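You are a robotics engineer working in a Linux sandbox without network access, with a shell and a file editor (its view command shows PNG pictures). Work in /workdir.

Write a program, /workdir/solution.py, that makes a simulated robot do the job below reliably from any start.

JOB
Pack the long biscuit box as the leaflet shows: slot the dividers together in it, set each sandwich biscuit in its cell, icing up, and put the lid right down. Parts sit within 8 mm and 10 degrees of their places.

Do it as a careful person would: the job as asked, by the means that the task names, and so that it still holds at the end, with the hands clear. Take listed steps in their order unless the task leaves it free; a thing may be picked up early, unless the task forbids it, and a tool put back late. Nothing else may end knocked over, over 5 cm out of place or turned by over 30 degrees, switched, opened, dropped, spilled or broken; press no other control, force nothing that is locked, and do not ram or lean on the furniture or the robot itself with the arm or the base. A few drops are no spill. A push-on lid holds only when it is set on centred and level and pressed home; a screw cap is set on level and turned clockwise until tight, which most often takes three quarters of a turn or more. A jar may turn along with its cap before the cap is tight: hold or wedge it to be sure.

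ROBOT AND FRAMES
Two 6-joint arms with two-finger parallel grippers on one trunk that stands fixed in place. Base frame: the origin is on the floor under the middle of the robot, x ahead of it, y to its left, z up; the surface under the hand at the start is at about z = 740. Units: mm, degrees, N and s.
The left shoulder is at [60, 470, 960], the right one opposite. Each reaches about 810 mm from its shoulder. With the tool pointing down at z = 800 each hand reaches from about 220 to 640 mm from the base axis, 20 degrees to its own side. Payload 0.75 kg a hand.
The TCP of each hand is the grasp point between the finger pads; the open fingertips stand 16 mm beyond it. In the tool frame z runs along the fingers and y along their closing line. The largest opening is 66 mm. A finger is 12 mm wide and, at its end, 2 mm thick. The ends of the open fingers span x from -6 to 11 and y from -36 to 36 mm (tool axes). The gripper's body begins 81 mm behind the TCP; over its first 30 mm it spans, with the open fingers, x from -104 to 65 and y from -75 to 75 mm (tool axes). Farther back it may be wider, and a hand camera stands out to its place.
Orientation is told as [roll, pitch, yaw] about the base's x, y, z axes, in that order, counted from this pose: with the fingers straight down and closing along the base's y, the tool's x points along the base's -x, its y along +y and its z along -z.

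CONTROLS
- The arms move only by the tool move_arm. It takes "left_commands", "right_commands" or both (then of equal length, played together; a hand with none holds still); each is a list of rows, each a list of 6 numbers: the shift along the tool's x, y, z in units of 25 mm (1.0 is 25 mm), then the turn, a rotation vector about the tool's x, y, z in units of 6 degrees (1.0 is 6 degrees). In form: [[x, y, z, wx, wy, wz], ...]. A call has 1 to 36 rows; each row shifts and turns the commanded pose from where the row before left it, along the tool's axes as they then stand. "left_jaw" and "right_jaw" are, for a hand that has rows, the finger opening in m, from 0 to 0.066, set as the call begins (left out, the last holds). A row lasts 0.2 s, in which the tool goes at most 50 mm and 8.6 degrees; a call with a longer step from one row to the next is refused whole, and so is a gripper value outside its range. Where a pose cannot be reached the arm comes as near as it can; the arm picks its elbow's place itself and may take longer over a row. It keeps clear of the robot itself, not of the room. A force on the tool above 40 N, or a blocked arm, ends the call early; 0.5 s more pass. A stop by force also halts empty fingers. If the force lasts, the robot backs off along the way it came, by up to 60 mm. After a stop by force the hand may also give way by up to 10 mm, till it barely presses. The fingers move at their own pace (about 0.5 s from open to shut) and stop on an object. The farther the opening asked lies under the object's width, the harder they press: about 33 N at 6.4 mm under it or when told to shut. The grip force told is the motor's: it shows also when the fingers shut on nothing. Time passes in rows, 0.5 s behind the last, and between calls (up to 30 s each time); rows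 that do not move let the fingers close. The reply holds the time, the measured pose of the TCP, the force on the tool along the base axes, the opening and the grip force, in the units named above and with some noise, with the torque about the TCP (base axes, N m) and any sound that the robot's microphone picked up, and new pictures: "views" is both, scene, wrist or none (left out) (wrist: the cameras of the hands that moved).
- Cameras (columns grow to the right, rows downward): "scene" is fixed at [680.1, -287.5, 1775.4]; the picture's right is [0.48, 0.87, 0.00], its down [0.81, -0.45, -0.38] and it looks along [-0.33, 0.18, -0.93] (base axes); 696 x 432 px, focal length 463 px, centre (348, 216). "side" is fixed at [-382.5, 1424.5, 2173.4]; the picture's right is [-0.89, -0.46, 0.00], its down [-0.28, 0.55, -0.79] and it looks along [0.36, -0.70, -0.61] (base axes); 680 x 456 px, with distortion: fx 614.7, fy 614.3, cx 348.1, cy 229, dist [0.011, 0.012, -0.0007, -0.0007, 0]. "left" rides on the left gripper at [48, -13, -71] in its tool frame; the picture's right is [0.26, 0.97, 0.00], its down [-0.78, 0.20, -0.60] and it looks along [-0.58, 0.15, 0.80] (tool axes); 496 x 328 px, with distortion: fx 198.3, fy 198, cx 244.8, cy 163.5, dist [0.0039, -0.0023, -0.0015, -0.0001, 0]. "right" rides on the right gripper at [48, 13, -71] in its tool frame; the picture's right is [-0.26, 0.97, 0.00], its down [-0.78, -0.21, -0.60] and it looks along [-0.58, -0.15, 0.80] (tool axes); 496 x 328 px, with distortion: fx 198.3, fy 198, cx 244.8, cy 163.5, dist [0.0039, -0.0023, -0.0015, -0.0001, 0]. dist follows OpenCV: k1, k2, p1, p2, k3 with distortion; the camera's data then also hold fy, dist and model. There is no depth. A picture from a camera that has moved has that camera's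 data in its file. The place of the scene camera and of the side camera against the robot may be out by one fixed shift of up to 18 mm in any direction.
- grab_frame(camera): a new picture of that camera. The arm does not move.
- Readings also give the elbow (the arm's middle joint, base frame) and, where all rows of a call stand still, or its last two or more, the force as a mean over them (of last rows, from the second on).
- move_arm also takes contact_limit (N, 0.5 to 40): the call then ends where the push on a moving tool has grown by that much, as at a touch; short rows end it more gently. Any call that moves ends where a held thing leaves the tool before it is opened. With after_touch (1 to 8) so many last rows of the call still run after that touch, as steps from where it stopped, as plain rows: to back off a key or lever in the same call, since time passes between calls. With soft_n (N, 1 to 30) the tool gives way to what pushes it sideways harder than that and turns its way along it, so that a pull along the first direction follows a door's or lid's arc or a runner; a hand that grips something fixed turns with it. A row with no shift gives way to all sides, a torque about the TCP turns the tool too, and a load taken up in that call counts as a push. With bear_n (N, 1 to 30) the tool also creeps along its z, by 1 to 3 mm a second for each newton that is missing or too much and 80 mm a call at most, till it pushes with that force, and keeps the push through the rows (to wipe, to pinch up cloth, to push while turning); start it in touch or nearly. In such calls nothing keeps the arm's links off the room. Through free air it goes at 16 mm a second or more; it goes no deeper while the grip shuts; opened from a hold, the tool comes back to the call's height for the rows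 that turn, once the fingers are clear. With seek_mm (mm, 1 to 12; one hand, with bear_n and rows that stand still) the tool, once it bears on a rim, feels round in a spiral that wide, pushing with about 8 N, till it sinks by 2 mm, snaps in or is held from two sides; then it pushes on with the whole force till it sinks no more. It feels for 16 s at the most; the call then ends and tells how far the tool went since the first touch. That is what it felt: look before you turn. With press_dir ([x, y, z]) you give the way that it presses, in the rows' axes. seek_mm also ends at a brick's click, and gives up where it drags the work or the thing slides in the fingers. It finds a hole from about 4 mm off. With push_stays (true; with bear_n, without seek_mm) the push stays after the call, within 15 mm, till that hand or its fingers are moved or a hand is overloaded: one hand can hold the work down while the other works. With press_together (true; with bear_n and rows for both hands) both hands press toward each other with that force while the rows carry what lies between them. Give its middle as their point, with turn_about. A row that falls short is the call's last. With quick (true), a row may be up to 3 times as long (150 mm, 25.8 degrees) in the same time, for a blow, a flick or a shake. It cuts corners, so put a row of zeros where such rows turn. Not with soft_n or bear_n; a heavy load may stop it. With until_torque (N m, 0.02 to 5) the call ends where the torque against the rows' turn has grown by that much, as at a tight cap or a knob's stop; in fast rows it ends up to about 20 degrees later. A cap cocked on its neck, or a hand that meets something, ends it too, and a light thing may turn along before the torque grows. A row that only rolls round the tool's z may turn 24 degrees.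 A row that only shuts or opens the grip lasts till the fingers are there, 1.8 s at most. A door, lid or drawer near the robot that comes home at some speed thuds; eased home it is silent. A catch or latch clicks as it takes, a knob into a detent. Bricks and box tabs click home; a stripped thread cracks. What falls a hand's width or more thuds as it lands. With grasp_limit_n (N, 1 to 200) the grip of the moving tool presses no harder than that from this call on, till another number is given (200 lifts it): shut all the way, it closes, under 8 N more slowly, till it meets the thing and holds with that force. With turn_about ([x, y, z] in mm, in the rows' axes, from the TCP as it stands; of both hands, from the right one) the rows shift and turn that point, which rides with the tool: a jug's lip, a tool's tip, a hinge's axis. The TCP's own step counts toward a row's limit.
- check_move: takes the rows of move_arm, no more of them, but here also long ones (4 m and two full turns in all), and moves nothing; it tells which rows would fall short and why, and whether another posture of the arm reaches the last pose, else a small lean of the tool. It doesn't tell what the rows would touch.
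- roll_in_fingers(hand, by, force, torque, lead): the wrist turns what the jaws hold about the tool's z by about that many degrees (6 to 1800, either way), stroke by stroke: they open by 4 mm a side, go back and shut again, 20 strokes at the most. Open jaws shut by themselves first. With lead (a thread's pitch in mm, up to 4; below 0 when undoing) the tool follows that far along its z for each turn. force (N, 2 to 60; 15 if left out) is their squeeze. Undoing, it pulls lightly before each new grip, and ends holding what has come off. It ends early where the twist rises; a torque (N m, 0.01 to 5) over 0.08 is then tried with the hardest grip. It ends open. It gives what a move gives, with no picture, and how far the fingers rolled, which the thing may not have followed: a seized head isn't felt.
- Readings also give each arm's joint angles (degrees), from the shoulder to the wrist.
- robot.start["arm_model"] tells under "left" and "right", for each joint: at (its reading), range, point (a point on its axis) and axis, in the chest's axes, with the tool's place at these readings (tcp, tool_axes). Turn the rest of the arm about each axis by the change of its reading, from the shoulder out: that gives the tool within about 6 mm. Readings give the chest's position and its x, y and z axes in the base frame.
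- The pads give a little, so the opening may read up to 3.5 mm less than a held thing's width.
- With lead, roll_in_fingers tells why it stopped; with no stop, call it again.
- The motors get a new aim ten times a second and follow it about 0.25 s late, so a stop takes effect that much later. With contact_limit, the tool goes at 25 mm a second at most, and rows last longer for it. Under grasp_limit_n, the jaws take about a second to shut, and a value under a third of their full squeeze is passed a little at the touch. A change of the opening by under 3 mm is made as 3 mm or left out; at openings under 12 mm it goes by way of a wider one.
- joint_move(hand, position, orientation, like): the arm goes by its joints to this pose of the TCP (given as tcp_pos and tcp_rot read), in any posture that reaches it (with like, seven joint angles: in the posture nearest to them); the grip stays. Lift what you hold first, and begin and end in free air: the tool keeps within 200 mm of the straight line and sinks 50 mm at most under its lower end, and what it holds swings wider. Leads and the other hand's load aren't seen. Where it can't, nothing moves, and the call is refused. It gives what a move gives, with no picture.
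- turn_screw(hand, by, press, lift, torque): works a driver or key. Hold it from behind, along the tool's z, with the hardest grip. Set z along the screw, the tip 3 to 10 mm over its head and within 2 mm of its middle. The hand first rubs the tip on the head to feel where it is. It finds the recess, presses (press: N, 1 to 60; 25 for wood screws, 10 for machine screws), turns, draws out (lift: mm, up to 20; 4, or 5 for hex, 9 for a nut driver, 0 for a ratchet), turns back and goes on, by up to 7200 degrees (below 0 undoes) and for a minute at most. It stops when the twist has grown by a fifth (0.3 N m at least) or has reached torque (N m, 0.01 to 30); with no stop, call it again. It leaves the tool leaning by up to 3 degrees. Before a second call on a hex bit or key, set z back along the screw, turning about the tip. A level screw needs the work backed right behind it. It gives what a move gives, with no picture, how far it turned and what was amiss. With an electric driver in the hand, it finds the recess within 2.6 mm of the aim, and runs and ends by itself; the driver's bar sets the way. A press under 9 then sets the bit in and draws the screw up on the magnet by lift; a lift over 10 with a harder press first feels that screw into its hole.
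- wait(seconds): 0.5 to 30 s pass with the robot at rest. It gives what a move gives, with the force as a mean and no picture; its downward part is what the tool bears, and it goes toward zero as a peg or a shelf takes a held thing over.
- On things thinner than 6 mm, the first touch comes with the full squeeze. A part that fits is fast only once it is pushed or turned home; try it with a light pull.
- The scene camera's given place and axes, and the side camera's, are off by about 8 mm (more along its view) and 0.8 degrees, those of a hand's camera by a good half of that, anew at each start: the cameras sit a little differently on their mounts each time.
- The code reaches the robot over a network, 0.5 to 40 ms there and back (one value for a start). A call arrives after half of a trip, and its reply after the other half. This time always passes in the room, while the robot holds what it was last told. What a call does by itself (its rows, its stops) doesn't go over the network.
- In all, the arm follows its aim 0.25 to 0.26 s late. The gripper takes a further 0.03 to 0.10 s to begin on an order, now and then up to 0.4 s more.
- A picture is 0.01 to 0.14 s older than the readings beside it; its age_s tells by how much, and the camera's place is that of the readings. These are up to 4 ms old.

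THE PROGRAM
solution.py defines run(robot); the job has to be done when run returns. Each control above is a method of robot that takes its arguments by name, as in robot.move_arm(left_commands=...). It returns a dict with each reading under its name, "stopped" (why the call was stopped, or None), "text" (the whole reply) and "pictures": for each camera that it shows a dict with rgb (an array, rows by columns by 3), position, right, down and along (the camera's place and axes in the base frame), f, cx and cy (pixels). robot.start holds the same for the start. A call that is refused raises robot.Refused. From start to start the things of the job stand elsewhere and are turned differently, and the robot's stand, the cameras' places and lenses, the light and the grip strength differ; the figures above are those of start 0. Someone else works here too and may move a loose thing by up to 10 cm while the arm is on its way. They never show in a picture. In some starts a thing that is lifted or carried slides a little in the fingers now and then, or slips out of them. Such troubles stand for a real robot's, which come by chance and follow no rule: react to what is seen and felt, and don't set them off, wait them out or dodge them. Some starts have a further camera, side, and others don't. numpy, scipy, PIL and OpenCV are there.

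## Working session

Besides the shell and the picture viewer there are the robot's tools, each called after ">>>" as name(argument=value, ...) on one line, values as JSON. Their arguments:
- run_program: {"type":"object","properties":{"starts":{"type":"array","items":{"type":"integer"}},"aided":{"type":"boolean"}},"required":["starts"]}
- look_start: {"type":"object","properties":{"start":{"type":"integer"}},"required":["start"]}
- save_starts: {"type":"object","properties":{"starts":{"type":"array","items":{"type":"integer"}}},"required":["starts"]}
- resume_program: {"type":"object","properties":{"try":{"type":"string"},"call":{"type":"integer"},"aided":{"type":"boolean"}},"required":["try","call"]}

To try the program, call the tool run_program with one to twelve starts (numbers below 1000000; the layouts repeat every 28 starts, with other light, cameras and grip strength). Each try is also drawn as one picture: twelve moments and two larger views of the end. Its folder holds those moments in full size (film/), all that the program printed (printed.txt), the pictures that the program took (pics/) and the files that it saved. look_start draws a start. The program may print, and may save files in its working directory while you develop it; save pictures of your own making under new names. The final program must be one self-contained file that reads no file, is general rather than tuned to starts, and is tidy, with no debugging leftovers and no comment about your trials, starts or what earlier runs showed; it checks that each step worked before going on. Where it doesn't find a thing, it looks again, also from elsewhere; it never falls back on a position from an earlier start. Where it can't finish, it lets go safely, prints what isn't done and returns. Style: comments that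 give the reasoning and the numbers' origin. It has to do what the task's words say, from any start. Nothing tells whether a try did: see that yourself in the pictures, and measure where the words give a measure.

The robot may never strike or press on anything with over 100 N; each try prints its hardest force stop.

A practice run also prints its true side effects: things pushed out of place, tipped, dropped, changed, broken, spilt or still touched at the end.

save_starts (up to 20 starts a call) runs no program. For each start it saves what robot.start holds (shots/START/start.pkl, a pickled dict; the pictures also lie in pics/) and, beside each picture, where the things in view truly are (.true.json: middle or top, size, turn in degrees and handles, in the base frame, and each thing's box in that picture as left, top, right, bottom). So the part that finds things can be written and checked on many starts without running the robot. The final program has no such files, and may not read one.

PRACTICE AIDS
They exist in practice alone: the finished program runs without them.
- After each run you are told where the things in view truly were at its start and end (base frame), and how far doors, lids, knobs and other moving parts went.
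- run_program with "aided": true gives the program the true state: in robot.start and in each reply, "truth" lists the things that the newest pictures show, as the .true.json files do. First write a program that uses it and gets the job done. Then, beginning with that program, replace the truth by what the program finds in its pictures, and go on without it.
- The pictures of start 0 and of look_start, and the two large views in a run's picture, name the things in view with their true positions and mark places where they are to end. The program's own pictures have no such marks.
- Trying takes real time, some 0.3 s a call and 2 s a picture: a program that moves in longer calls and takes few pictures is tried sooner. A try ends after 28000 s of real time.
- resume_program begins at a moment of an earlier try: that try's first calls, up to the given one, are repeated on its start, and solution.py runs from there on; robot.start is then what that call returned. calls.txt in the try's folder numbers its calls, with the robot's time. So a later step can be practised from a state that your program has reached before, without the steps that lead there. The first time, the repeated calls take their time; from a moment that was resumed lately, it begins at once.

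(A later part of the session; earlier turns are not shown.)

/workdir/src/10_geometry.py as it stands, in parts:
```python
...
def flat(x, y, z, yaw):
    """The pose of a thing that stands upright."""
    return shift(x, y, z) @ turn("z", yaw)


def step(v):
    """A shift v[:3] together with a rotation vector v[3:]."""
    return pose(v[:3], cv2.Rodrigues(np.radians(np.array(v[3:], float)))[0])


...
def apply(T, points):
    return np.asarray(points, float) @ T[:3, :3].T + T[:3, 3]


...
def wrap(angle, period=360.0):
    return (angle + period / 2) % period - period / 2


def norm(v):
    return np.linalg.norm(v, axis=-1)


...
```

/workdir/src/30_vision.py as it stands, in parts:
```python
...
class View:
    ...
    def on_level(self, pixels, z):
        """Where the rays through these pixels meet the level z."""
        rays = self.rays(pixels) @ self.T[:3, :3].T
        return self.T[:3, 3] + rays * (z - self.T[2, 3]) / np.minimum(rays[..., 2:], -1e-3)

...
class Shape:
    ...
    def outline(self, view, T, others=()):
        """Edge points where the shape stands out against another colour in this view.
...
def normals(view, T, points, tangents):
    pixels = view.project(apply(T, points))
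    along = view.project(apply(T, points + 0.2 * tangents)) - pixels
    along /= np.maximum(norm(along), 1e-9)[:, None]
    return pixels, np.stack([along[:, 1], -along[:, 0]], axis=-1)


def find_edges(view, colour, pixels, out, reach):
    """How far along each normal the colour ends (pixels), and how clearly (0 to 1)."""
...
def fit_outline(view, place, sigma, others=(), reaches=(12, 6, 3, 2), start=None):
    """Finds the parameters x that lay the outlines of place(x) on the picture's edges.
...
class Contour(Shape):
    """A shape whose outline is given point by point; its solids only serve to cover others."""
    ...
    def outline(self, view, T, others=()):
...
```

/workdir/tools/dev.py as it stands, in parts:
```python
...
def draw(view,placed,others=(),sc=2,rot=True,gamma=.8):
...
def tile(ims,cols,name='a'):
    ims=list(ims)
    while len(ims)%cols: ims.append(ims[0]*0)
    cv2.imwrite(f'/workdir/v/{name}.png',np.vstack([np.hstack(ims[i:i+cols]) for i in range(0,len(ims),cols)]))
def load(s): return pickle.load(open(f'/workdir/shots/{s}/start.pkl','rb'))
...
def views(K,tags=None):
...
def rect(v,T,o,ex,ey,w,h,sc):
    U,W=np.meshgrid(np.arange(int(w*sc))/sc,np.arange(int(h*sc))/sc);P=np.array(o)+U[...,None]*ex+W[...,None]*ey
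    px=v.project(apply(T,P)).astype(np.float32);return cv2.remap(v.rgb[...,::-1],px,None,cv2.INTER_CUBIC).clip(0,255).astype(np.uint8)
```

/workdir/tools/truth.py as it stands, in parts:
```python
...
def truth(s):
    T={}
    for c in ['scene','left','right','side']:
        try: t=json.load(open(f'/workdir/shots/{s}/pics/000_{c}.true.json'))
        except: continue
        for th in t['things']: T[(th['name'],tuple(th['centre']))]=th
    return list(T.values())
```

```bash
cd /workdir; cat tools/dev.py tools/base.py tools/truth.py tools/t4.py tools/t6.py tools/t7.py
```

```text
import glob,pickle,sys,json
for f in ('10_geometry','20_arm','30_vision','40_hand'): exec(open(f'/workdir/src/{f}.py').read())
np.set_printoptions(suppress=True,precision=2,linewidth=200)
def rpyT(p,o): return pose(p,Rotation.from_euler('xyz',o,degrees=True).as_matrix())@DOWN
def draw(view,placed,others=(),sc=2,rot=True,gamma=.8):
    im=cv2.resize((255*(view.rgb[...,::-1]/255)**gamma).astype(np.uint8),None,fx=sc,fy=sc,interpolation=cv2.INTER_CUBIC)
    for i,(s,T) in enumerate(placed):
        p,t=s.outline(view,T,list(others)+placed[:i]+placed[i+1:])
        if not len(p): continue
        px,out=normals(view,T,p,t);off,cl=find_edges(view,s.colour,px,out,2)
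        for (u,v),o,c in zip(px,off,cl):
            im[int((v+.5)*sc),int((u+.5)*sc)]=0
            cv2.circle(im,(int((u+.5)*sc),int((v+.5)*sc)),1,(0,255,0) if c>.25 and abs(o)<1 else (255,0,0),-1)
    return im[::-1,::-1].copy() if rot else im
def tile(ims,cols,name='a'):
    ims=list(ims)
    while len(ims)%cols: ims.append(ims[0]*0)
    cv2.imwrite(f'/workdir/v/{name}.png',np.vstack([np.hstack(ims[i:i+cols]) for i in range(0,len(ims),cols)]))
def load(s): return pickle.load(open(f'/workdir/shots/{s}/start.pkl','rb'))
def tcp(r,side): return rpyT(r[side+'_tcp_pos'],r[side+'_tcp_rot'])
def views(K,tags=None):
    "hand views of a log with mounts from the fingers; v.T = reading * true mount"
    out=[];mount={}
    R=[(k['r'],k['side']) for k in K if (tags is None or k['tag'] in tags) and k['side'] in k['r']['pictures']] if 'r' in K[0] else [(r,s) for r in K for s in('left','right') if s in r['pictures']]
    for side in('left','right'):
        c=[(r,View(r['pictures'][side])) for r,s in R if s==side and r[side+'_opening']>40][:4]
        if c: mount[side]=max((find_mount(v,inv(tcp(r,side))@v.T,r[side+'_opening']) for r,v in c),key=lambda m:m[1])[0]
    for r,side in R:
        v=View(r['pictures'][side]);v.side=side;v.r=r;v.mount=mount[side];v.read=tcp(r,side);v.T=v.read@v.mount;hide_fingers(v,v.mount,r[side+'_opening']);out.append(v)
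    return out
def dims(V,Ts,make,warp,g,sg,others=lambda g:[],rounds=3,sig=[5,5,5,2,2,2]):
    "joint fit of dimensions g and per-view poses; make(g)->Shape, warp(points,g0,g1)"
    g=np.array(g,float);gp=g.copy();Ts=list(Ts)
    for it in range(rounds):
        S=make(g);A=np.diag(np.array(sg,float)**-2.);b=A@(g-gp);rs=[]
        for i,v in enumerate(V):
            O=lambda T:[(o,T) for o in others(g)]
            f=fit_outline(v,lambda x:[(S,inv(step(x))@Ts[i])],sig,others=O(Ts[i]),reaches=(4,3,2));Ts[i]=T=inv(step(f.x))@Ts[i]
            p,t=S.outline(v,T,O(T))
            if len(p)<20: continue
            px,out=normals(v,T,p,t);off,cl=find_edges(v,S.colour,px,out,3);e=px+off[:,None]*out
            m=lambda z:((v.project(apply(inv(step(z[:6]))@T,warp(p,g,g+z[6:])))-e)*out).sum(1)
            n=6+len(g);r=m(np.zeros(n));J=np.stack([(m(.01*d)-r)/.01 for d in np.eye(n)],1);w=cl*(cl>.25)/(1+(r/1.5)**2)**2
            H=J.T@(J*w[:,None]);H[:6,:6]+=np.diag(np.array(sig,float)**-2.);q=J.T@(w*r);Ki=H[6:,:6]@np.linalg.inv(H[:6,:6])
            A+=H[6:,6:]-Ki@H[:6,6:];b+=q[6:]-Ki@q[:6];rs+=list(r[cl>.25])
        g=g-np.linalg.solve(A,b);print(g,'med',round(np.median(np.abs(rs)),3),'bias',round(np.median(rs),3))
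    print('sd',np.sqrt(np.diag(np.linalg.inv(A))))
    return g,Ts
def wsym(v,a,b): return np.sign(v)*np.interp(np.abs(v),[0]+list(a),[0]+list(b))
def rect(v,T,o,ex,ey,w,h,sc):
    U,W=np.meshgrid(np.arange(int(w*sc))/sc,np.arange(int(h*sc))/sc);P=np.array(o)+U[...,None]*ex+W[...,None]*ey
    px=v.project(apply(T,P)).astype(np.float32);return cv2.remap(v.rgb[...,::-1],px,None,cv2.INTER_CUBIC).clip(0,255).astype(np.uint8)
import numpy as np, cv2, pickle
from scipy.spatial.transform import Rotation as Rot
np.set_printoptions(suppress=True,precision=2,linewidth=200)
R0=np.diag([-1.,1.,-1.])
def rpy(r,p,y): return Rot.from_euler('xyz',[r,p,y],degrees=True).as_matrix()@R0
def torpy(R): return Rot.from_matrix(R@R0.T).as_euler('xyz',degrees=True)
SH={'left':np.array([60.,470,960]),'right':np.array([60.,-470,960])}
L1=np.hypot(59.55,300);BETA=np.arctan2(59.55,300);L2=300.;L3=199.8
def Rz(a): c,s=np.cos(a),np.sin(a); return np.array([[c,-s,0],[s,c,0],[0,0,1]])
def Ry(a): c,s=np.cos(a),np.sin(a); return np.array([[c,0,s],[0,1,0],[-s,0,c]])
def fk(side,q):
    q=np.radians(q);A=Rz(q[0]);a1=q[1]+BETA;a2=q[1]+q[2]
    W=SH[side]+A@np.array([L1*np.sin(a1)+L2*np.sin(a2),0,L1*np.cos(a1)+L2*np.cos(a2)])
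    R=A@Ry(a2)@Rz(q[3])@Ry(q[4])@Rz(q[5])
    return W+L3*R[:,2],R
def ik(side,p,R):
    W=np.array(p)-L3*R[:,2]-SH[side]
    q1=np.arctan2(W[1],W[0]);r=np.hypot(W[0],W[1]);D=np.hypot(r,W[2]);ph=np.arctan2(r,W[2])
    if D>L1+L2: return None
    a1=ph-np.arccos((L1*L1+D*D-L2*L2)/(2*L1*D));a2=ph+np.arccos((L2*L2+D*D-L1*L1)/(2*L2*D))
    M=(Rz(q1)@Ry(a2)).T@R
    q5=np.arctan2(M[1,2],M[0,2]);q6=np.arccos(np.clip(M[2,2],-1,1));q7=np.arctan2(M[2,1],-M[2,0])
    return np.degrees([q1,a1-BETA,a2-a1+BETA,q5,q6,q7])
LOG=[]
class Arm:
    def __init__(s,robot,side):
        s.robot=robot; s.side=side; s.r=robot.start
        s.p=np.array(s.r[side+'_tcp_pos'],float); s.R=rpy(*s.r[side+'_tcp_rot'])
    def rows(s,p,R,step=40,ang=7.5,n=None):
        p=np.array(p,float)
        rv=Rot.from_matrix(s.R.T@R).as_rotvec()
        if n is None: n=int(max(1,np.ceil(np.linalg.norm(p-s.p)/step),np.ceil(np.degrees(np.linalg.norm(rv))/ang)))
        out=[];Rc=s.R.copy();d=(p-s.p)/n;dR=Rot.from_rotvec(rv/n).as_matrix()
        for i in range(n):
            out.append(list(Rc.T@d/25)+list(np.degrees(rv/n)/6)); Rc=Rc@dR
        s.p=p;s.R=R
        return out
    def go(s,p,R=None,step=40,still=0,jaw=None,n=None,tag='',**kw):
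        rows=s.rows(p,s.R if R is None else R,step,n=n)+[[0]*6]*still
        a={s.side+'_commands':[[float(x) for x in r] for r in rows]}
        if jaw is not None: a[s.side+'_jaw']=jaw/1000
        s.r=s.robot.move_arm(**a,**kw)
        LOG.append(dict(side=s.side,p=s.p.copy(),R=s.R.copy(),r=s.r,tag=tag))
        return s.r
    def pos(s): return np.array(s.r[s.side+'_tcp_pos'])
    def rot(s): return rpy(*s.r[s.side+'_tcp_rot'])
import json,numpy as np
def truth(s):
    T={}
    for c in ['scene','left','right','side']:
        try: t=json.load(open(f'/workdir/shots/{s}/pics/000_{c}.true.json'))
        except: continue
        for th in t['things']: T[(th['name'],tuple(th['centre']))]=th
    return list(T.values())
exec(open('/workdir/tools/dev.py').read())
def make(g):
    w,l,H,t,fl=g[0]/2,g[1]/2,g[2],g[3],g[4]
    S=[]
    for z0,z1 in((0,fl),(fl,H)):
        if z0==0: S.append(block(-w,w,-l,l,0,fl))
    return Shape('pink',[block(-w,-w+t,-l,l,0,H),block(w-t,w,-l,l,0,H),block(-w,w,-l,-l+t,0,H),block(-w,w,l-t,l,0,H)])
class BoxS(Shape):
    def __init__(s,g):
        w,l,H,t,fl=g[0]/2,g[1]/2,g[2],g[3],g[4]
        super().__init__('pink',[block(-w,-w+t,-l,l,fl,H),block(w-t,w,-l,l,fl,H),block(-w,w,-l,-l+t,fl,H),block(-w,w,l-t,l,fl,H)]+[block(-w,-w+.1,-l,l,0,H),block(w-.1,w,-l,l,0,H),block(-w,w,-l,-l+.1,0,H),block(-w,w,l-.1,l,0,H)][:4])
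        p=s.points;low_in=(p[:,2]<fl-.01)&(np.abs(p[:,0])<w-.01)&(np.abs(p[:,1])<l-.01)
        _,first=np.unique(p.round(0),axis=0,return_index=True);k=np.zeros(len(p),bool);k[first]=True;k&=~low_in
        s.points,s.tangents=p[k],s.tangents[k]
        s.floor=Shape('gold',[block(-w+t,w-t,-l+t,l-t,0,fl)])
def warp(p,a,b):
    return np.stack([wsym(p[:,0],[a[0]/2-a[3],a[0]/2],[b[0]/2-b[3],b[0]/2]),wsym(p[:,1],[a[1]/2-a[3],a[1]/2],[b[1]/2-b[3],b[1]/2]),np.interp(p[:,2],[0,a[4],a[2]],[0,b[4],b[2]])],1)
class Box2(Shape):
    "walls stand on the floor's level inside; the outer foot is at the table"
    def __init__(s,g):
        w,l,H,t,fl=g[0]/2,g[1]/2,g[2],g[3],g[4]
        def wall(a,b):
            return np.array([(x,y,z) for (x0,y0) in (a,b) for x,y,z in((x0*w,y0*l,0),(x0*w,y0*l,H),(x0*(w-t),y0*(l-t),fl),(x0*(w-t),y0*(l-t),H))])
        c=[(1,1),(1,-1),(-1,-1),(-1,1)]
        super().__init__('pink',[wall(c[i],c[i-1]) for i in range(4)])
for d,B in(('runs/009_start0',flat(369,-132,740,-8)),('runs/009_start12',flat(381,-140,740,5))):
    V=views(pickle.load(open(d+'/keep.pkl','rb')),['cal'])
    g=[107,263,35,2,3];S=Box2(g);Ts=[]
    for v in V:
        f=fit_outline(v,lambda x:[(S,inv(v.T@step(x))@B)],[10,10,10,4,4,4],reaches=(24,16,10,6,3,2));Ts.append(inv(v.T@step(f.x))@B)
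    g,Ts=dims(V,Ts,Box2,warp,g,[5,.01,5,2,3],rounds=5)
    for v,T in zip(V,Ts): print(v.side[0],v.read[:3,3].round(),unstep(inv(v.read)@B@inv(T)@inv(v.mount)).round(1),end='\n' if 0 else ' | ') if 0 else None
tile([draw(v,[(Box2(g),T)],sc=1) for v,T in list(zip(V,Ts))[0:24:4]],3)
exec(open('/workdir/tools/dev.py').read())
K=pickle.load(open('runs/010_start0/keep.pkl','rb'))
def mk(g):
    l,w,H,t=g
    return Shape('card',[block(-t/2,t/2,-l,l,0,H),block(-w,0,l-t,l,0,H),block(0,w,-l,-l+t,0,H)])
def warp(p,a,b): return np.stack([wsym(p[:,0],[a[3]/2,a[1]],[b[3]/2,b[1]]),wsym(p[:,1],[a[0]-a[3],a[0]],[b[0]-b[3],b[0]]),p[:,2]*b[2]/a[2]],1)
V=views(K,['long']);g=[128,50,26,2];S=mk(g);B=flat(331,-439,746,0);Ts=[]
for v in V:
    f=fit_outline(v,lambda x:[(S,inv(v.T@step(x))@B)],[6,6,6,2,2,2],reaches=(20,14,10,6,3,2));Ts.append(inv(v.T@step(f.x))@B);print(f.x,f.matched,round(f.share,2))
g,Ts=dims(V,Ts,mk,warp,g,[.01,2,2,1])
def rect(v,T,o,ex,ey,w,h,sc):
    U,W=np.meshgrid(np.arange(w*sc)/sc,np.arange(h*sc)/sc);P=np.array(o)+U[...,None]*ex+W[...,None]*ey
    px=v.project(apply(T,P)).astype(np.float32);return cv2.remap(v.rgb[...,::-1],px,None,cv2.INTER_CUBIC).clip(0,255).astype(np.uint8)
ims=[rect(V[i],Ts[i],[-1,y+20,32],[0,-1,0],[0,0,-1],40,36,9) for i,y in((1,25.6),(1,-25.6),(2,76.8),(3,-76.8))]
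V2=views(K,['short']);SS=Shape('card',[block(-50,50,-1,1,0,26)]);Ts2=[]
B=flat(460.6,-439,746,0)
for v in V2:
    pl=lambda x:[(SS,inv(v.T@step(x))@B@shift(y=y)) for y in(75,25,-25,-75)]
    f=fit_outline(v,pl,[6,6,6,2,2,2],reaches=(20,14,10,6,3,2));Ts2.append(pl(f.x));print(f.x,f.matched,round(f.share,2))
ims+=[rect(V2[i],Ts2[i][j][1],[x-20,y,32],[1,0,0],[0,0,-1],40,36,9) for i,j,y,x in((1,0,1,0),(4,3,-1,0),(1,0,1,35),(4,3,-1,-35))]
for im in ims:
    for k in range(0,40,5): cv2.line(im,(k*9,0),(k*9,8),(0,0,255));cv2.line(im,(0,(32-k)*9),(8,(32-k)*9),(0,0,255))
tile(ims,4)
tile([draw(V[i],[(mk(g),Ts[i])],sc=1) for i in(0,1,4)]+[draw(V2[i],Ts2[i],sc=1) for i in(0,1,5)]+[draw(v,[],sc=1) for v in [views(K,['lid'])[i] for i in(1,2,5)]],3,'b')
exec(open('/workdir/tools/dev.py').read())
K=pickle.load(open('runs/010_start0/keep.pkl','rb'))
def mk(g):
    w,l,H,f,t=g;c=[(1,1),(1,-1),(-1,-1),(-1,1)]
    def bar(a,b,i,z0): return np.array([(x*(w-d),y*(l-d),z) for x,y in(a,b) for d in(0,i) for z in(z0,H)])
    return Shape('pink',[bar(c[i],c[i-1],t,0) for i in range(4)]+[bar(c[i],c[i-1],f,H-1.5) for i in range(4)])
def warp(p,a,b): return np.stack([wsym(p[:,i],[a[i]-a[3],a[i]-a[4],a[i]],[b[i]-b[3],b[i]-b[4],b[i]]) for i in(0,1)]+[np.interp(p[:,2],[0,a[2]-1.5,a[2]],[0,b[2]-1.5,b[2]])],1)
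V=views(K,['lid']);g=[57,135,16,11,2];S=mk(g);B=flat(575,-136,740,-8);Ts=[]
for v in V:
    f=fit_outline(v,lambda x:[(S,inv(v.T@step(x))@B)],[8,8,8,2,2,2],reaches=(24,20,14,10,6,3,2));Ts.append(inv(v.T@step(f.x))@B);print(f.x,f.matched,round(f.share,2))
g,Ts=dims(V,Ts,mk,warp,g,[3,.01,4,3,2],rounds=7)
for v,T in zip(V,Ts): W=v.T@T;print(W[:3,3],yaw_of(W),tilt_of(W))
ims=[rect(V[i],Ts[i],[40,40,g[2]+10],[0,-1,0],[-1,0,0],80,80,4.5) for i in(2,6,5)]+[rect(V[i],Ts[i],[0,40,g[2]+50],[0,-1,0],[0,0,-1],80,80,4.5) for i in(6,)]
for im in ims:
    for k in range(0,80,10): cv2.line(im,(int(k*4.5),0),(int(k*4.5),8),(0,0,255));cv2.line(im,(0,int(k*4.5)),(8,int(k*4.5)),(0,0,255))
a=np.hstack(ims);b=np.hstack([draw(V[i],[(mk(g),Ts[i])],sc=1) for i in(0,3,4)]);tile([np.vstack([a,b[:,:a.shape[1]]])],1)
V=views(K,['bis']);ims=[]
for (x,y),vs in (((370,106),(3,7)),((377,238),(4,2)),((374,172),(2,7)),((308,176),(1,7)),((505,165),(5,6)),((502,99),(5,6))):
    for i in vs: ims.append(rect(V[i],inv(V[i].T),[x+30,y+30,765],[0,-1,0],[-1,0,0],60,60,4))
tile(ims,6,'b')
```

```bash
cd /workdir; ls start0/pics shots/0 shots/0/pics pics | head -60; python3 -c "
import cv2
a=cv2.imread('start0/pics/000_scene.png');print(a.shape)
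cv2.imwrite('v/a.png',cv2.resize(cv2.imread('shots/0/pics/000_scene.png'),None,fx=2,fy=2,interpolation=cv2.INTER_CUBIC))"; cat shots/0/pics/000_scene.true.json | head -c 2500; cat tools/e6.py
```

```text
pics:

shots/0:
pics
start.pkl

shots/0/pics:
000_left.json
000_left.png
000_left.true.json
000_right.json
000_right.png
000_right.true.json
000_scene.json
000_scene.png
000_scene.true.json
000_side.json
000_side.png
000_side.true.json

start0/pics:
000_left.json
000_left.png
000_right.json
000_right.png
000_scene.json
000_scene.png
000_side.json
000_side.png
(432, 696, 3)
{"time_s": 0.0, "things": [{"name": "long biscuit box", "centre": [369.0, -132.0, 757.0], "size": [263.0, 107.0, 35.0], "yaw": -98.0, "tilt": 0, "foot_top_z": [740.0, 775.0], "box": [278, 210, 402, 295]}, {"name": "long divider", "centre": [331.0, -439.0, 759.0], "size": [256.0, 100.0, 26.0], "yaw": -90.0, "tilt": 0, "foot_top_z": [746.0, 772.0], "box": [154, 254, 264, 353]}, {"name": "short divider", "centre": [460.0, -364.0, 759.0], "size": [100.0, 2.0, 26.0], "yaw": 0.0, "tilt": 0, "foot_top_z": [746.0, 772.0], "box": [256, 315, 278, 358]}, {"name": "short divider", "centre": [461.0, -414.0, 759.0], "size": [100.0, 2.0, 26.0], "yaw": 0.0, "tilt": 0, "foot_top_z": [746.0, 772.0], "box": [234, 327, 257, 371]}, {"name": "short divider", "centre": [461.0, -464.0, 759.0], "size": [100.0, 2.0, 26.0], "yaw": 0.0, "tilt": 0, "foot_top_z": [746.0, 772.0], "box": [213, 339, 236, 383]}, {"name": "short divider", "centre": [461.0, -514.0, 759.0], "size": [100.0, 2.0, 26.0], "yaw": 0.0, "tilt": 0, "foot_top_z": [746.0, 772.0], "box": [191, 351, 214, 396]}, {"name": "heart sandwich biscuit", "centre": [370.0, 106.0, 754.0], "size": [39.0, 35.0, 21.0], "yaw": -93.0, "tilt": 0, "foot_top_z": [744.0, 765.0], "box":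 [419, 200, 435, 216]}, {"name": "flower sandwich biscuit", "centre": [311.0, 242.0, 754.0], "size": [39.0, 36.0, 21.0], "yaw": -93.0, "tilt": 0, "foot_top_z": [744.0, 765.0], "box": [450, 156, 465, 173]}, {"name": "round sandwich biscuit", "centre": [505.0, 165.0, 754.0], "size": [38.0, 38.0, 21.0], "yaw": -93.0, "tilt": 0, "foot_top_z": [744.0, 765.0], "box": [469, 233, 487, 250]}, {"name": "heart sandwich biscuit", "centre": [377.0, 238.0, 754.0], "size": [39.0, 35.0, 21.0], "yaw": -93.0, "tilt": 0, "foot_top_z": [744.0, 765.0], "box": [465, 178, 481, 195]}, {"name": "flower sandwich biscuit", "centre": [436.0, 103.0, 754.0], "size": [39.0, 36.0, 21.0], "yaw": -93.0, "tilt": 0, "foot_top_z": [744.0, 765.0], "box": [432, 221, 448, 239]}, {"name": "flower sandwich biscuit", "centre": [308.0, 176.0, 754.0], "size": [39.0, 36.0, 21.0], "yaw": -93.0, "tilt": 0, "foot_top_z": [744.0, 765.0], "box": [428, 167, 443, 183]}, {"name": "heart sandwich biscuit", "centre": [443.0, 234.0, 754.0], "size": [39.0, 35.0, 21.0], "yaw": -93.0, "tilt": 0, "foot_top_z": [744.0, 765.0], "box": [479, 200, 496, 217]}, {"name": "round sandwich biscuit", "centre": [502.0, 99.0, 754.0], "size": [38.0, 38.0, 21.0], "yaw": -93.0, "tilt": 0, "foot_top_z": [744.0, 765.0], "box": [445, 245,def run(robot):
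    L=Arm(robot,'left');R=Arm(robot,'right')
    L.go([300,400,1000],rpy(0,0,0))
    def v(A,p,o,tag,jaw=None): A.go(p,rpy(*o),still=2,views='wrist',jaw=jaw,tag=tag)
    for p,o in [((345,-439,870),(0,0,0)),((305,-439,810),(0,0,0)),((300,-385,805),(0,0,0)),((300,-490,805),(0,0,0)),((330,-480,860),(0,0,90)),((370,-439,810),(0,0,170)),((350,-439,880),(0,0,130)),((330,-400,850),(0,0,45))]: v(R,p,o,'long')
    for p,o in [((460,-439,850),(0,0,0)),((460,-335,805),(0,0,-90)),((460,-439,850),(0,0,-45)),((460,-439,850),(0,0,45)),((460,-545,805),(0,0,90)),((460,-464,805),(0,0,0))]: v(R,p,o,'short')
    for p,o in [((520,-170,900),(0,0,0)),((540,-160,850),(0,-10,0)),((565,-140,815),(0,-20,0)),((540,-190,850),(0,-10,45)),((560,-200,850),(0,-10,90)),((560,-160,815),(0,-20,90)),((520,-150,815),(0,-20,0))]: v(R,p,o,'lid')
    R.go([350,-400,950],rpy(0,0,0))
    for p,o in [((390,175,870),(0,0,0)),((330,175,815),(0,0,0)),((400,175,815),(0,0,0)),((400,110,815),(0,0,0)),((460,230,815),(0,0,0)),((515,150,815),(0,0,0)),((490,140,850),(0,20,0)),((420,170,850),(0,20,0)),((420,170,830),(0,0,-60))]: v(L,p,o,'bis')
    pickle.dump(LOG,open('keep.pkl','wb'))
```

View /workdir/v/a.png

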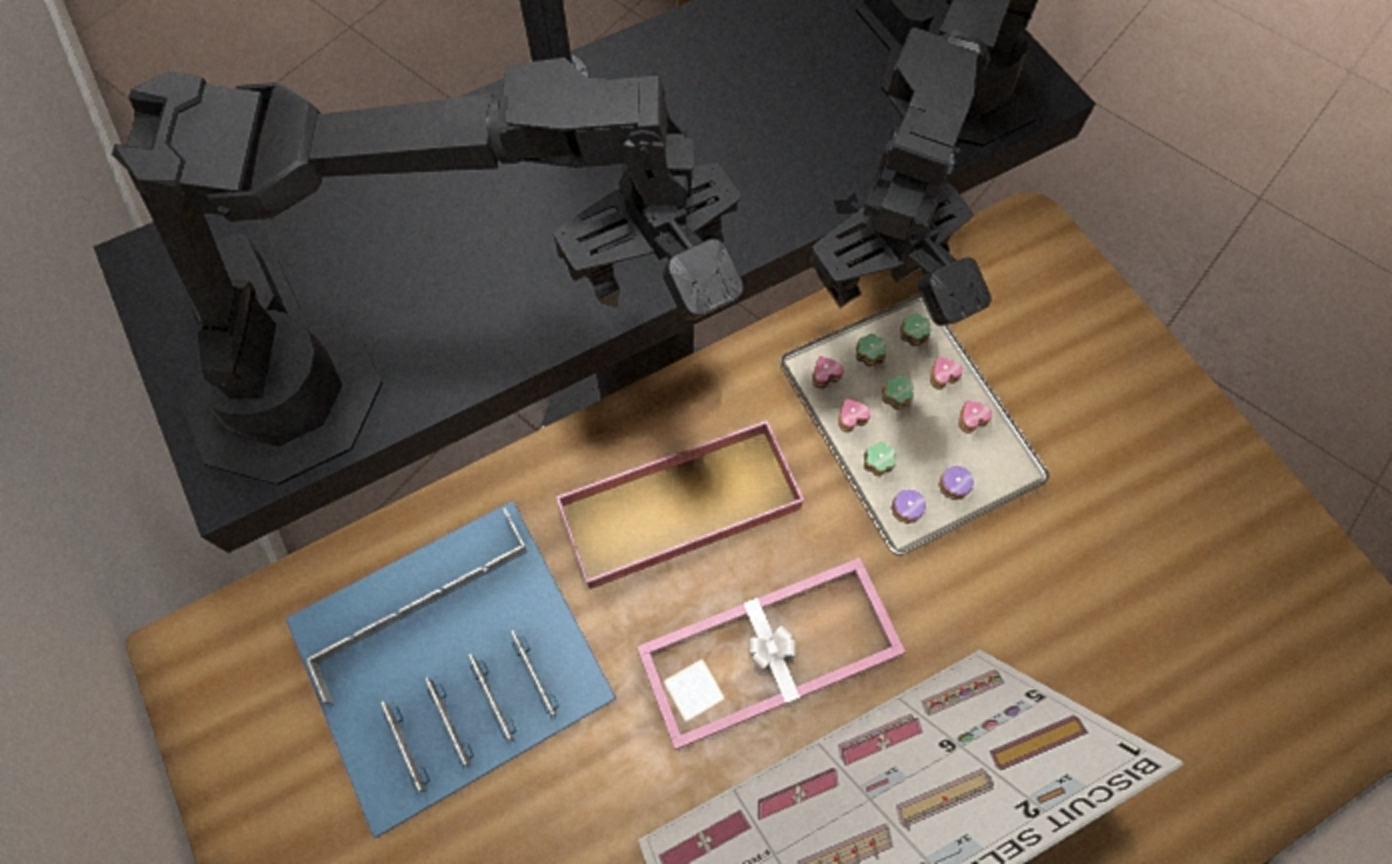

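```bash
cd /workdir; python3 -c "
import cv2
cv2.imwrite('v/a.png',cv2.resize(cv2.imread('start0/pics/000_scene.png'),None,fx=2,fy=2,interpolation=cv2.INTER_CUBIC))
import numpy as np
ims=[cv2.resize(cv2.imread(f'shots/{s}/pics/000_scene.png'),(464,288),interpolation=cv2.INTER_AREA) for s in range(1,13)]
cv2.imwrite('v/b.png',np.vstack([np.hstack(ims[i:i+3]) for i in range(0,12,3)]))
"; ls runs/010_start0 runs/010_start0/film; cat runs/010_start0/calls.txt | head -5; python3 -c "
import pickle
s=pickle.load(open('shots/0/start.pkl','rb'));print(s.keys());print(s['pictures']['scene'].keys());print(s['text'][:3000])"
```

```text
runs/010_start0:
calls.txt
film
film.png
keep.pkl
pics
printed.txt
solution.py

runs/010_start0/film:
00_0s.png
01_5s.png
02_13s.png
03_18s.png
04_23s.png
05_29s.png
06_40s.png
07_47s.png
08_54s.png
09_59s.png
10_66s.png
11_70s.png
1 2.1 s move_arm
2 5.1 s move_arm
3 6.4 s move_arm
4 7.7 s move_arm
5 9.2 s move_arm
dict_keys(['stopped', 'text', 'time', 'left_tcp_pos', 'left_tcp_rot', 'left_contact_force', 'left_moment', 'left_opening', 'left_grip_force', 'left_joint angles', 'left_elbow', 'right_tcp_pos', 'right_tcp_rot', 'right_contact_force', 'right_moment', 'right_opening', 'right_grip_force', 'right_joint angles', 'right_elbow', 'chest position', 'chest axes', 'pictures', 'arm_model'])
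dict_keys(['position', 'right', 'down', 'along', 'f', 'cx', 'cy', 'age_s', 'rgb'])
time: 0.0
left_tcp_pos: [335.5, 109.9, 990.5]
left_tcp_rot: [1.0, 0.8, -0.2]
left_contact_force: [-0.3, 0.1, 0.5]
left_moment: [0.02, 0.0, 0.03]
left_opening: 66.0
left_grip_force: 0.1
left_joint angles: [52.6, 20.2, 0.0, 75.6, 0.0, 85.5, 52.3]
left_elbow: [157.1, 343.0, 1220.9]
right_tcp_pos: [268.0, -107.8, 1075.3]
right_tcp_rot: [-1.1, 0.6, 0.3]
right_contact_force: [-0.7, -0.2, 0.0]
right_moment: [-0.01, -0.03, 0.02]
right_opening: 66.0
right_grip_force: 0.0
right_joint angles: [60.1, 12.8, 0.0, 70.5, 0.1, 98.1, 59.8]
right_elbow: [121.9, -361.9, 1238.9]
chest position: [0.0, 0.1, 959.9]
chest axes: [[1.0, 0.0, 0.0], [0.0, 1.0, 0.0], [0.0, 0.0, 1.0]]
```

View /workdir/v/a.png

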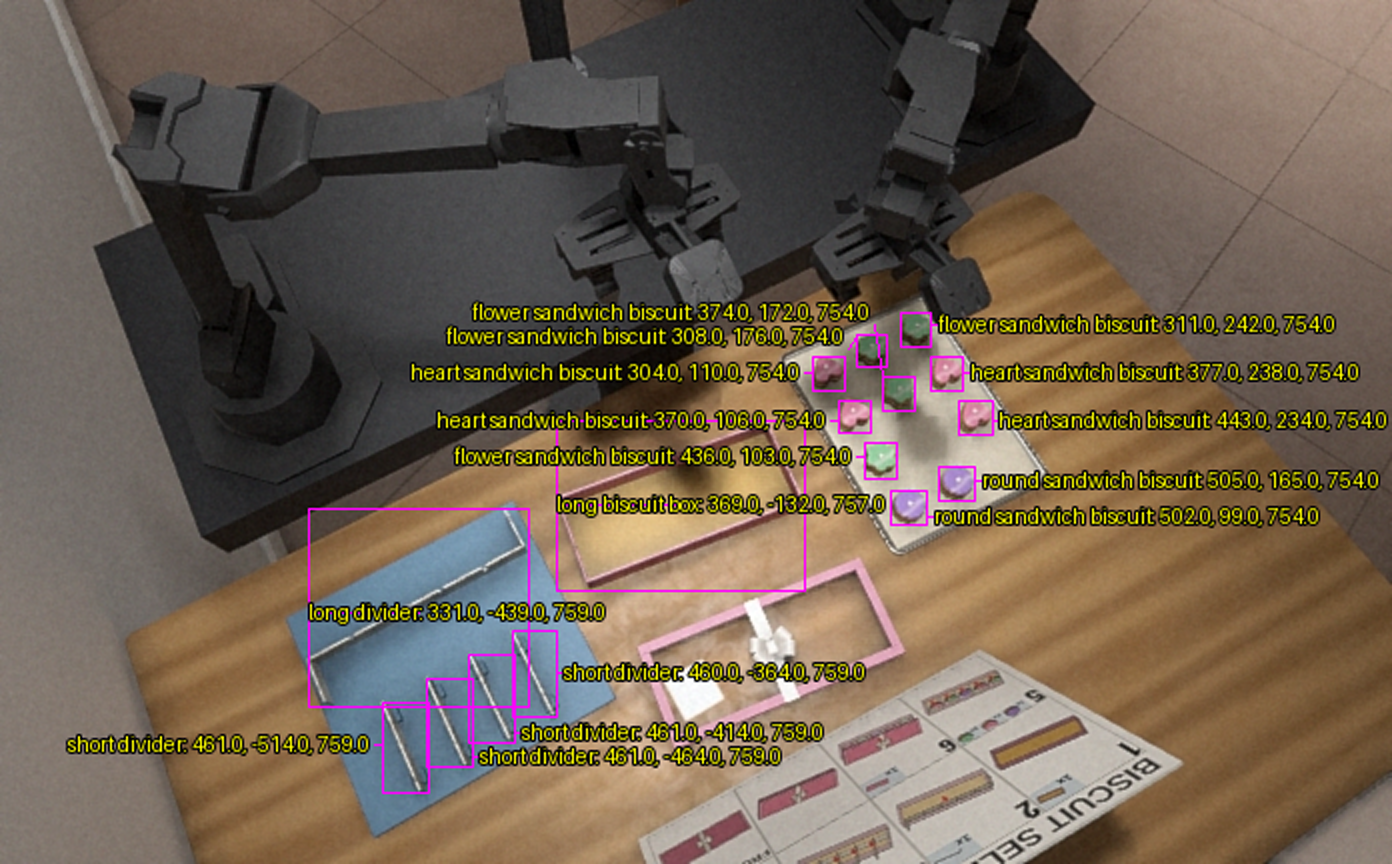

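View /workdir/v/b.png

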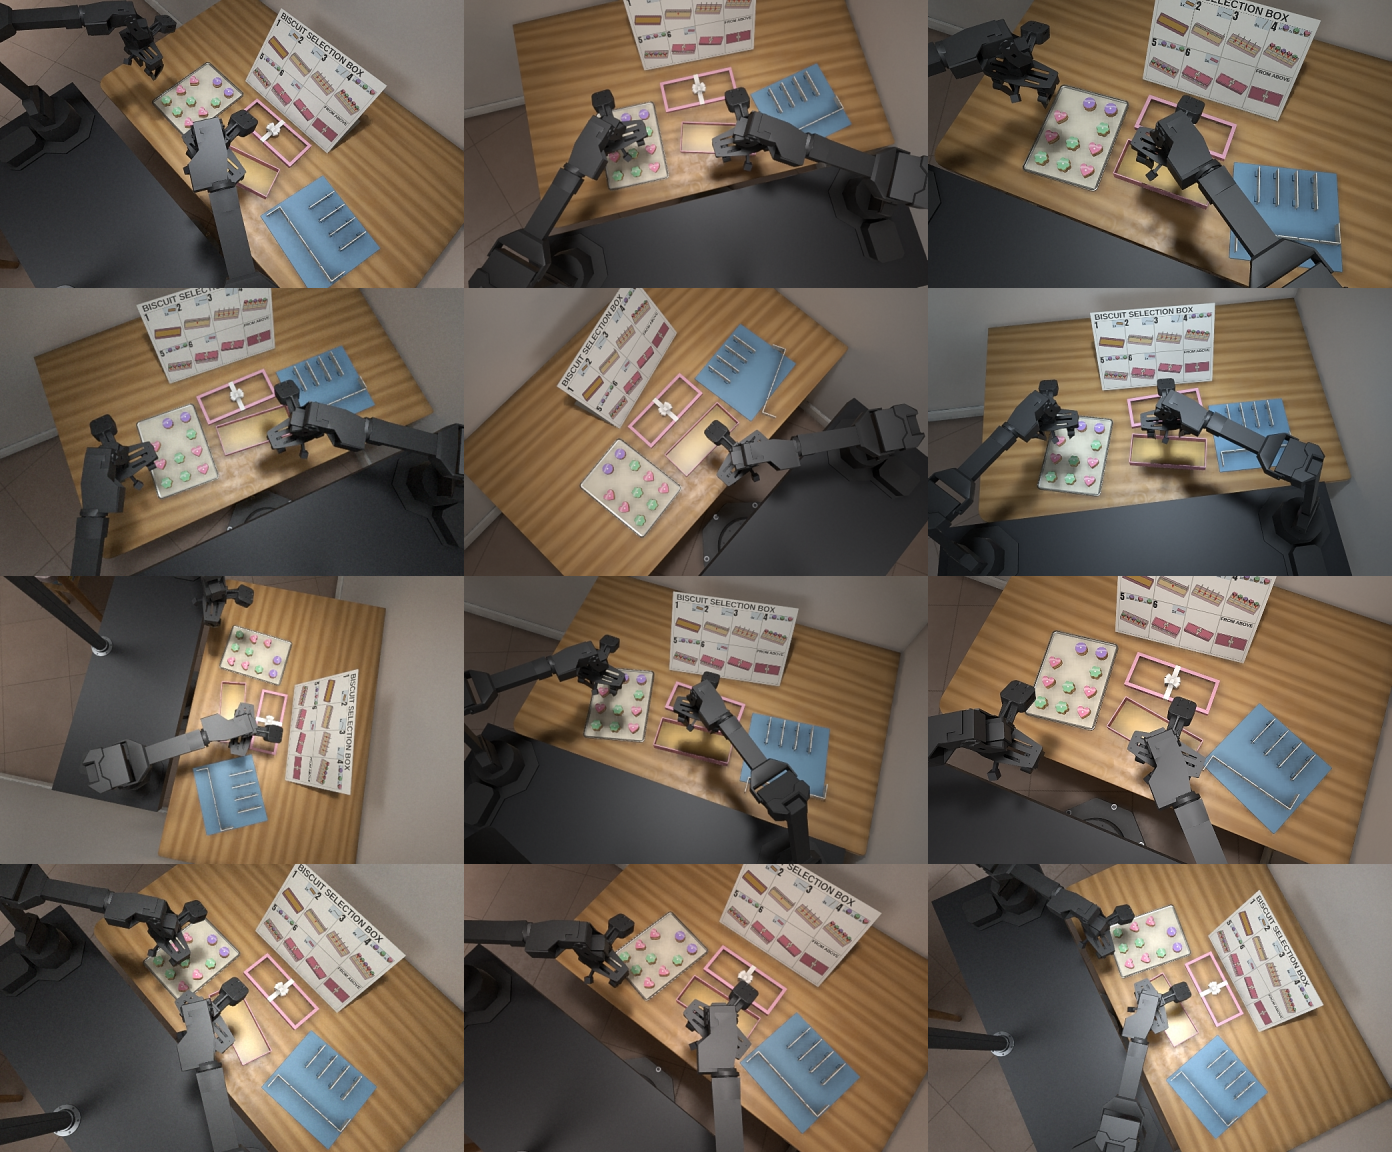

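```bash
cd /workdir; cat > tools/t8.py <<'E'
exec(open('/workdir/tools/dev.py').read())
K=pickle.load(open('runs/010_start0/keep.pkl','rb'))
V=views(K,['bis'])
tile([draw(V[i],[],sc=1.4) for i in(0,2,3,5,7,8)],2)
E
python3 tools/t8.py; cat tools/t5.py
```

```text
src=open('/workdir/tools/t4.py').read();exec(src[:src.index("for d,B in")])
S=Box2([107.1,263,34,2.5,3.3])
out=[]
for d,B in(('runs/009_start0',flat(369,-132,740,-8)),('runs/009_start12',flat(381,-140,740,5))):
    V=views(pickle.load(open(d+'/keep.pkl','rb')),['cal','app','app2','dither']);D=[]
    for v in V:
        f=fit_outline(v,lambda x:[(S,inv(v.T@step(x))@B)],[10,10,10,4,4,4],reaches=(24,16,10,6,3,2,2))
        D.append((v.side,v.read,v.mount,v.T@step(f.x),f.information,f.share))
    for side in('right','left'):
        Ds=[x for x in D if x[0]==side]
        def res(z,w=True):
            Bn=B@flat(z[0],z[1],0,z[2]);r=[]
            for _,rd,M,Tc,I,sh in Ds:
                q=joints(side,rd);C=forward(side,q+z[3:9])@M@step(np.r_[0,0,0,z[9:12]])
                meas=Bn@inv(B)@Tc
                e=unstep(inv(meas)@C)
                if w: e=np.linalg.cholesky(np.linalg.inv(np.linalg.inv(I+np.eye(6)*1e-3)+np.diag([.5,.5,.5,.15,.15,.15])**2)).T@e
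                else: e=joints(side,meas@inv(M@step(np.r_[0,0,0,z[9:12]])))-q-z[3:9];e=np.r_[e,(meas@inv(M@step(np.r_[0,0,0,z[9:12]]))-forward(side,q+z[3:9]))[:3,3]]
                r.append(e)
            return np.concatenate(r+[z/np.r_[.5,.5,.5,[3]*6,[.4]*3]]) if w else np.array(r)
        s=least_squares(res,np.zeros(12),loss='soft_l1');print(d,side,s.x)
        for x,e in zip(Ds,res(s.x,False)):
            if side=='right' and d[-1]=='0' or side=='left': print(joints(side,x[1]).round(),e[:6].round(1),e[6:].round(1),round(x[5],2))
        print(res(s.x,False).std(0))
```

View /workdir/v/a.png

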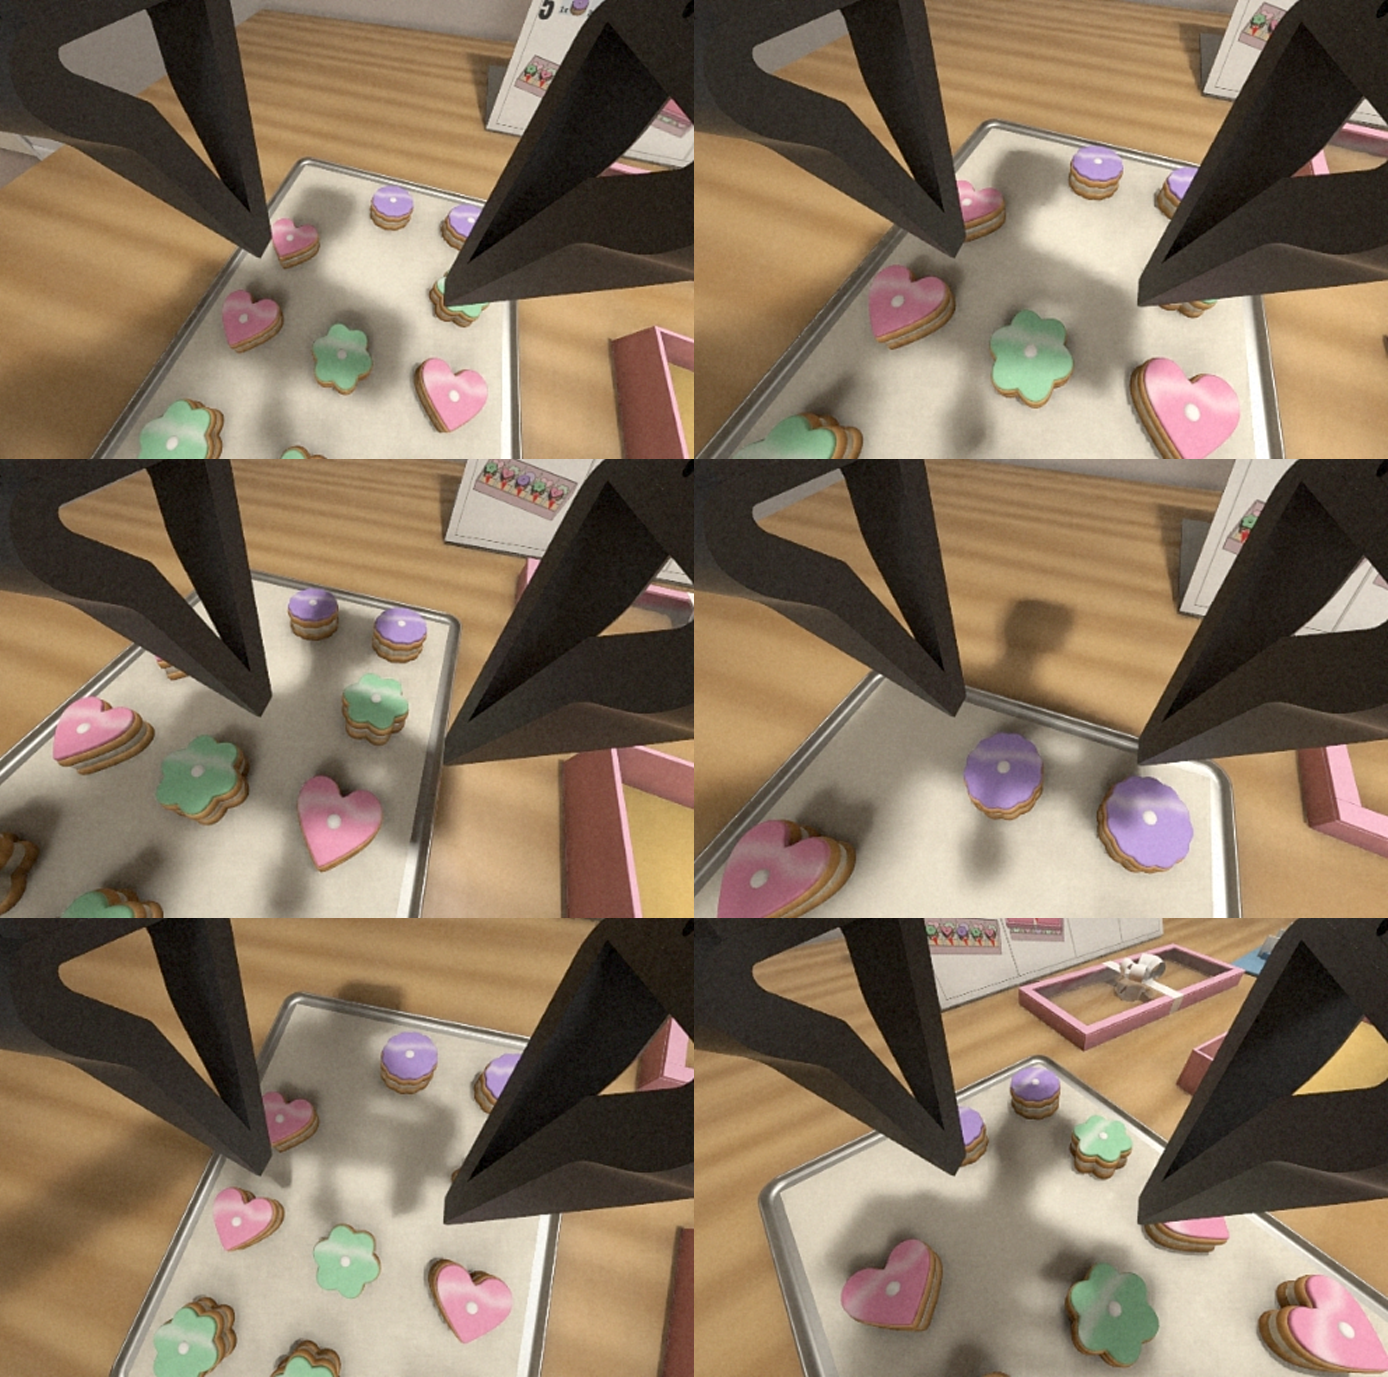

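```bash
cd /workdir; cat > tools/t8.py <<'E'
exec(open('/workdir/tools/dev.py').read());exec(open('/workdir/tools/truth.py').read())
K=pickle.load(open('runs/010_start0/keep.pkl','rb'))
V=views(K,['bis'])
B=[(t['name'].split()[0],flat(*t['centre'][:2],765,t['yaw']+90)) for t in truth(0) if 'sandwich' in t['name']]
col={'heart':'rose','flower':'green','round':'lilac'}
A=np.radians(np.arange(0,360,5))
R={'round':A*0+17.5,'flower':16.5-1.6*np.cos(6*A),'heart':np.interp(np.abs(wrap(np.degrees(A))),[0,15,30,45,60,90,120,150,180],[11,16,19.5,20,19,15,13,13.5,16])}
def mk(k):
    p=np.c_[R[k]*np.cos(A),R[k]*np.sin(A),A*0];t=np.roll(p,-1,0)-np.roll(p,1,0);t/=norm(t)[:,None]
    return Contour(col[k],[np.vstack([p,p-(0,0,21)])],p,t,(0,0,0))
X=[]
for v in V:
    S={k:mk(k) for k in R}
    f=fit_outline(v,lambda x:[(S[k],inv(v.T@step(x))@T) for k,T in B],[8,8,8,3,3,3],reaches=(20,14,10,6,3,2));print(f.x,f.matched,round(f.share,2));v.T=v.T@step(f.x)
for it in range(4):
    S={k:mk(k) for k in R};E={k:[] for k in R}
    for v in V:
        f=fit_outline(v,lambda x:[(S[k],inv(v.T@step(x))@T) for k,T in B],[8,8,8,3,3,3],reaches=(3,2));v.T=v.T@step(f.x)
        for k,T in B:
            if norm(apply(inv(v.T)@T,[0,0,0]))>150: continue
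            g=fit_outline(v,lambda x:[(S[k],inv(v.T)@T@flat(x[0],x[1],0,x[2]))],[2,2,2],reaches=(4,3))
            if g.matched<30: continue
            U=T@flat(g.x[0],g.x[1],0,g.x[2]);C=inv(v.T)@U
            p,t=S[k].outline(v,C);px,out=normals(v,C,p,t);off,cl=find_edges(v,col[k],px,out,4)
            e=apply(inv(U),v.on_level(px+off[:,None]*out,765))[cl>.3];E[k]+=list(e[:,:2])
    for k in R:
        e=np.array(E[k]);a=np.abs(np.degrees(np.arctan2(e[:,1],e[:,0])));r=norm(e);aa=np.abs(wrap(np.degrees(A)))
        if k=='flower': a=np.abs(wrap(a,60));aa=np.abs(wrap(aa,60))
        if k=='round': R[k]=A*0+np.median(r)
        else: R[k]=np.array([np.median(r[np.abs(a-x)<2.6]) for x in aa])
print(R['round'][0],R['flower'][:7],R['heart'][:37])
im=np.full((450,1350,3),255,np.uint8)
for i,k in enumerate(R):
    for x,y in E[k]: cv2.circle(im,(int(225+450*i-y*10),int(225-x*10)),1,(0,0,0),-1)
    for g in range(-20,21,5): cv2.line(im,(225+450*i+g*10,0),(225+450*i+g*10,450),(255,200,200));cv2.line(im,(0,225+g*10),(1350,225+g*10),(255,200,200))
ims=[]
for (x,y),vs in (((370,106),(3,7)),((374,172),(2,7)),((502,99),(5,6))):
    T=min(B,key=lambda b:norm(b[1][:2,3]-(x,y)))[1]
    for i in vs: ims.append(rect(V[i],inv(V[i].T)@T,[25,25,0],[0,-1,0],[-1,0,0],50,50,4.5))
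tile([np.vstack([im,np.hstack(ims)])],1)
E
python3 tools/t8.py
```

```text
[-0.35  1.16 -3.99  0.52 -1.   -0.93] 380 0.82
[ 0.01 -0.2  -4.81  0.18 -1.16 -1.  ] 452 0.79
[-1.08  0.27 -4.83  0.2  -0.7  -0.81] 256 0.69
[-0.78  0.82 -4.79  0.5  -0.97 -0.96] 317 0.7
[-1.54  2.66 -4.32  1.3  -0.3  -0.89] 91 0.61
[ 1.41  1.17 -3.84  0.69 -1.29 -1.19] 163 0.81
[-0.64 -0.9  -6.3  -1.17 -1.68 -0.32] 280 0.8
[ 0.91  0.12 -3.44  0.41 -1.49 -0.61] 300 0.69
[-0.12 -0.26 -2.06 -1.21 -0.88 -0.6 ] 301 0.74
numpy/_core/fromnumeric.py:3860: RuntimeWarning: Mean of empty slice.
  return _methods._mean(a, axis=axis, dtype=dtype,
numpy/_core/_methods.py:144: RuntimeWarning: invalid value encountered in scalar divide
  ret = ret.dtype.type(ret / rcount)
Traceback (most recent call last):
  File "/workdir/tools/t8.py", line 16, in <module>
    S={k:mk(k) for k in R};E={k:[] for k in R}
         ~~^^^
  File "/workdir/tools/t8.py", line 10, in mk
    return Contour(col[k],[np.vstack([p,p-(0,0,21)])],p,t,(0,0,0))
  File "<string>", line 252, in __init__
  File "<string>", line 112, in __init__
  File "scipy/spatial/_qhull.pyx", line 2492, in scipy.spatial._qhull.ConvexHull.__init__
  File "scipy/spatial/_qhull.pyx", line 284, in scipy.spatial._qhull._Qhull.__init__
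ValueError: Points cannot contain NaN
```

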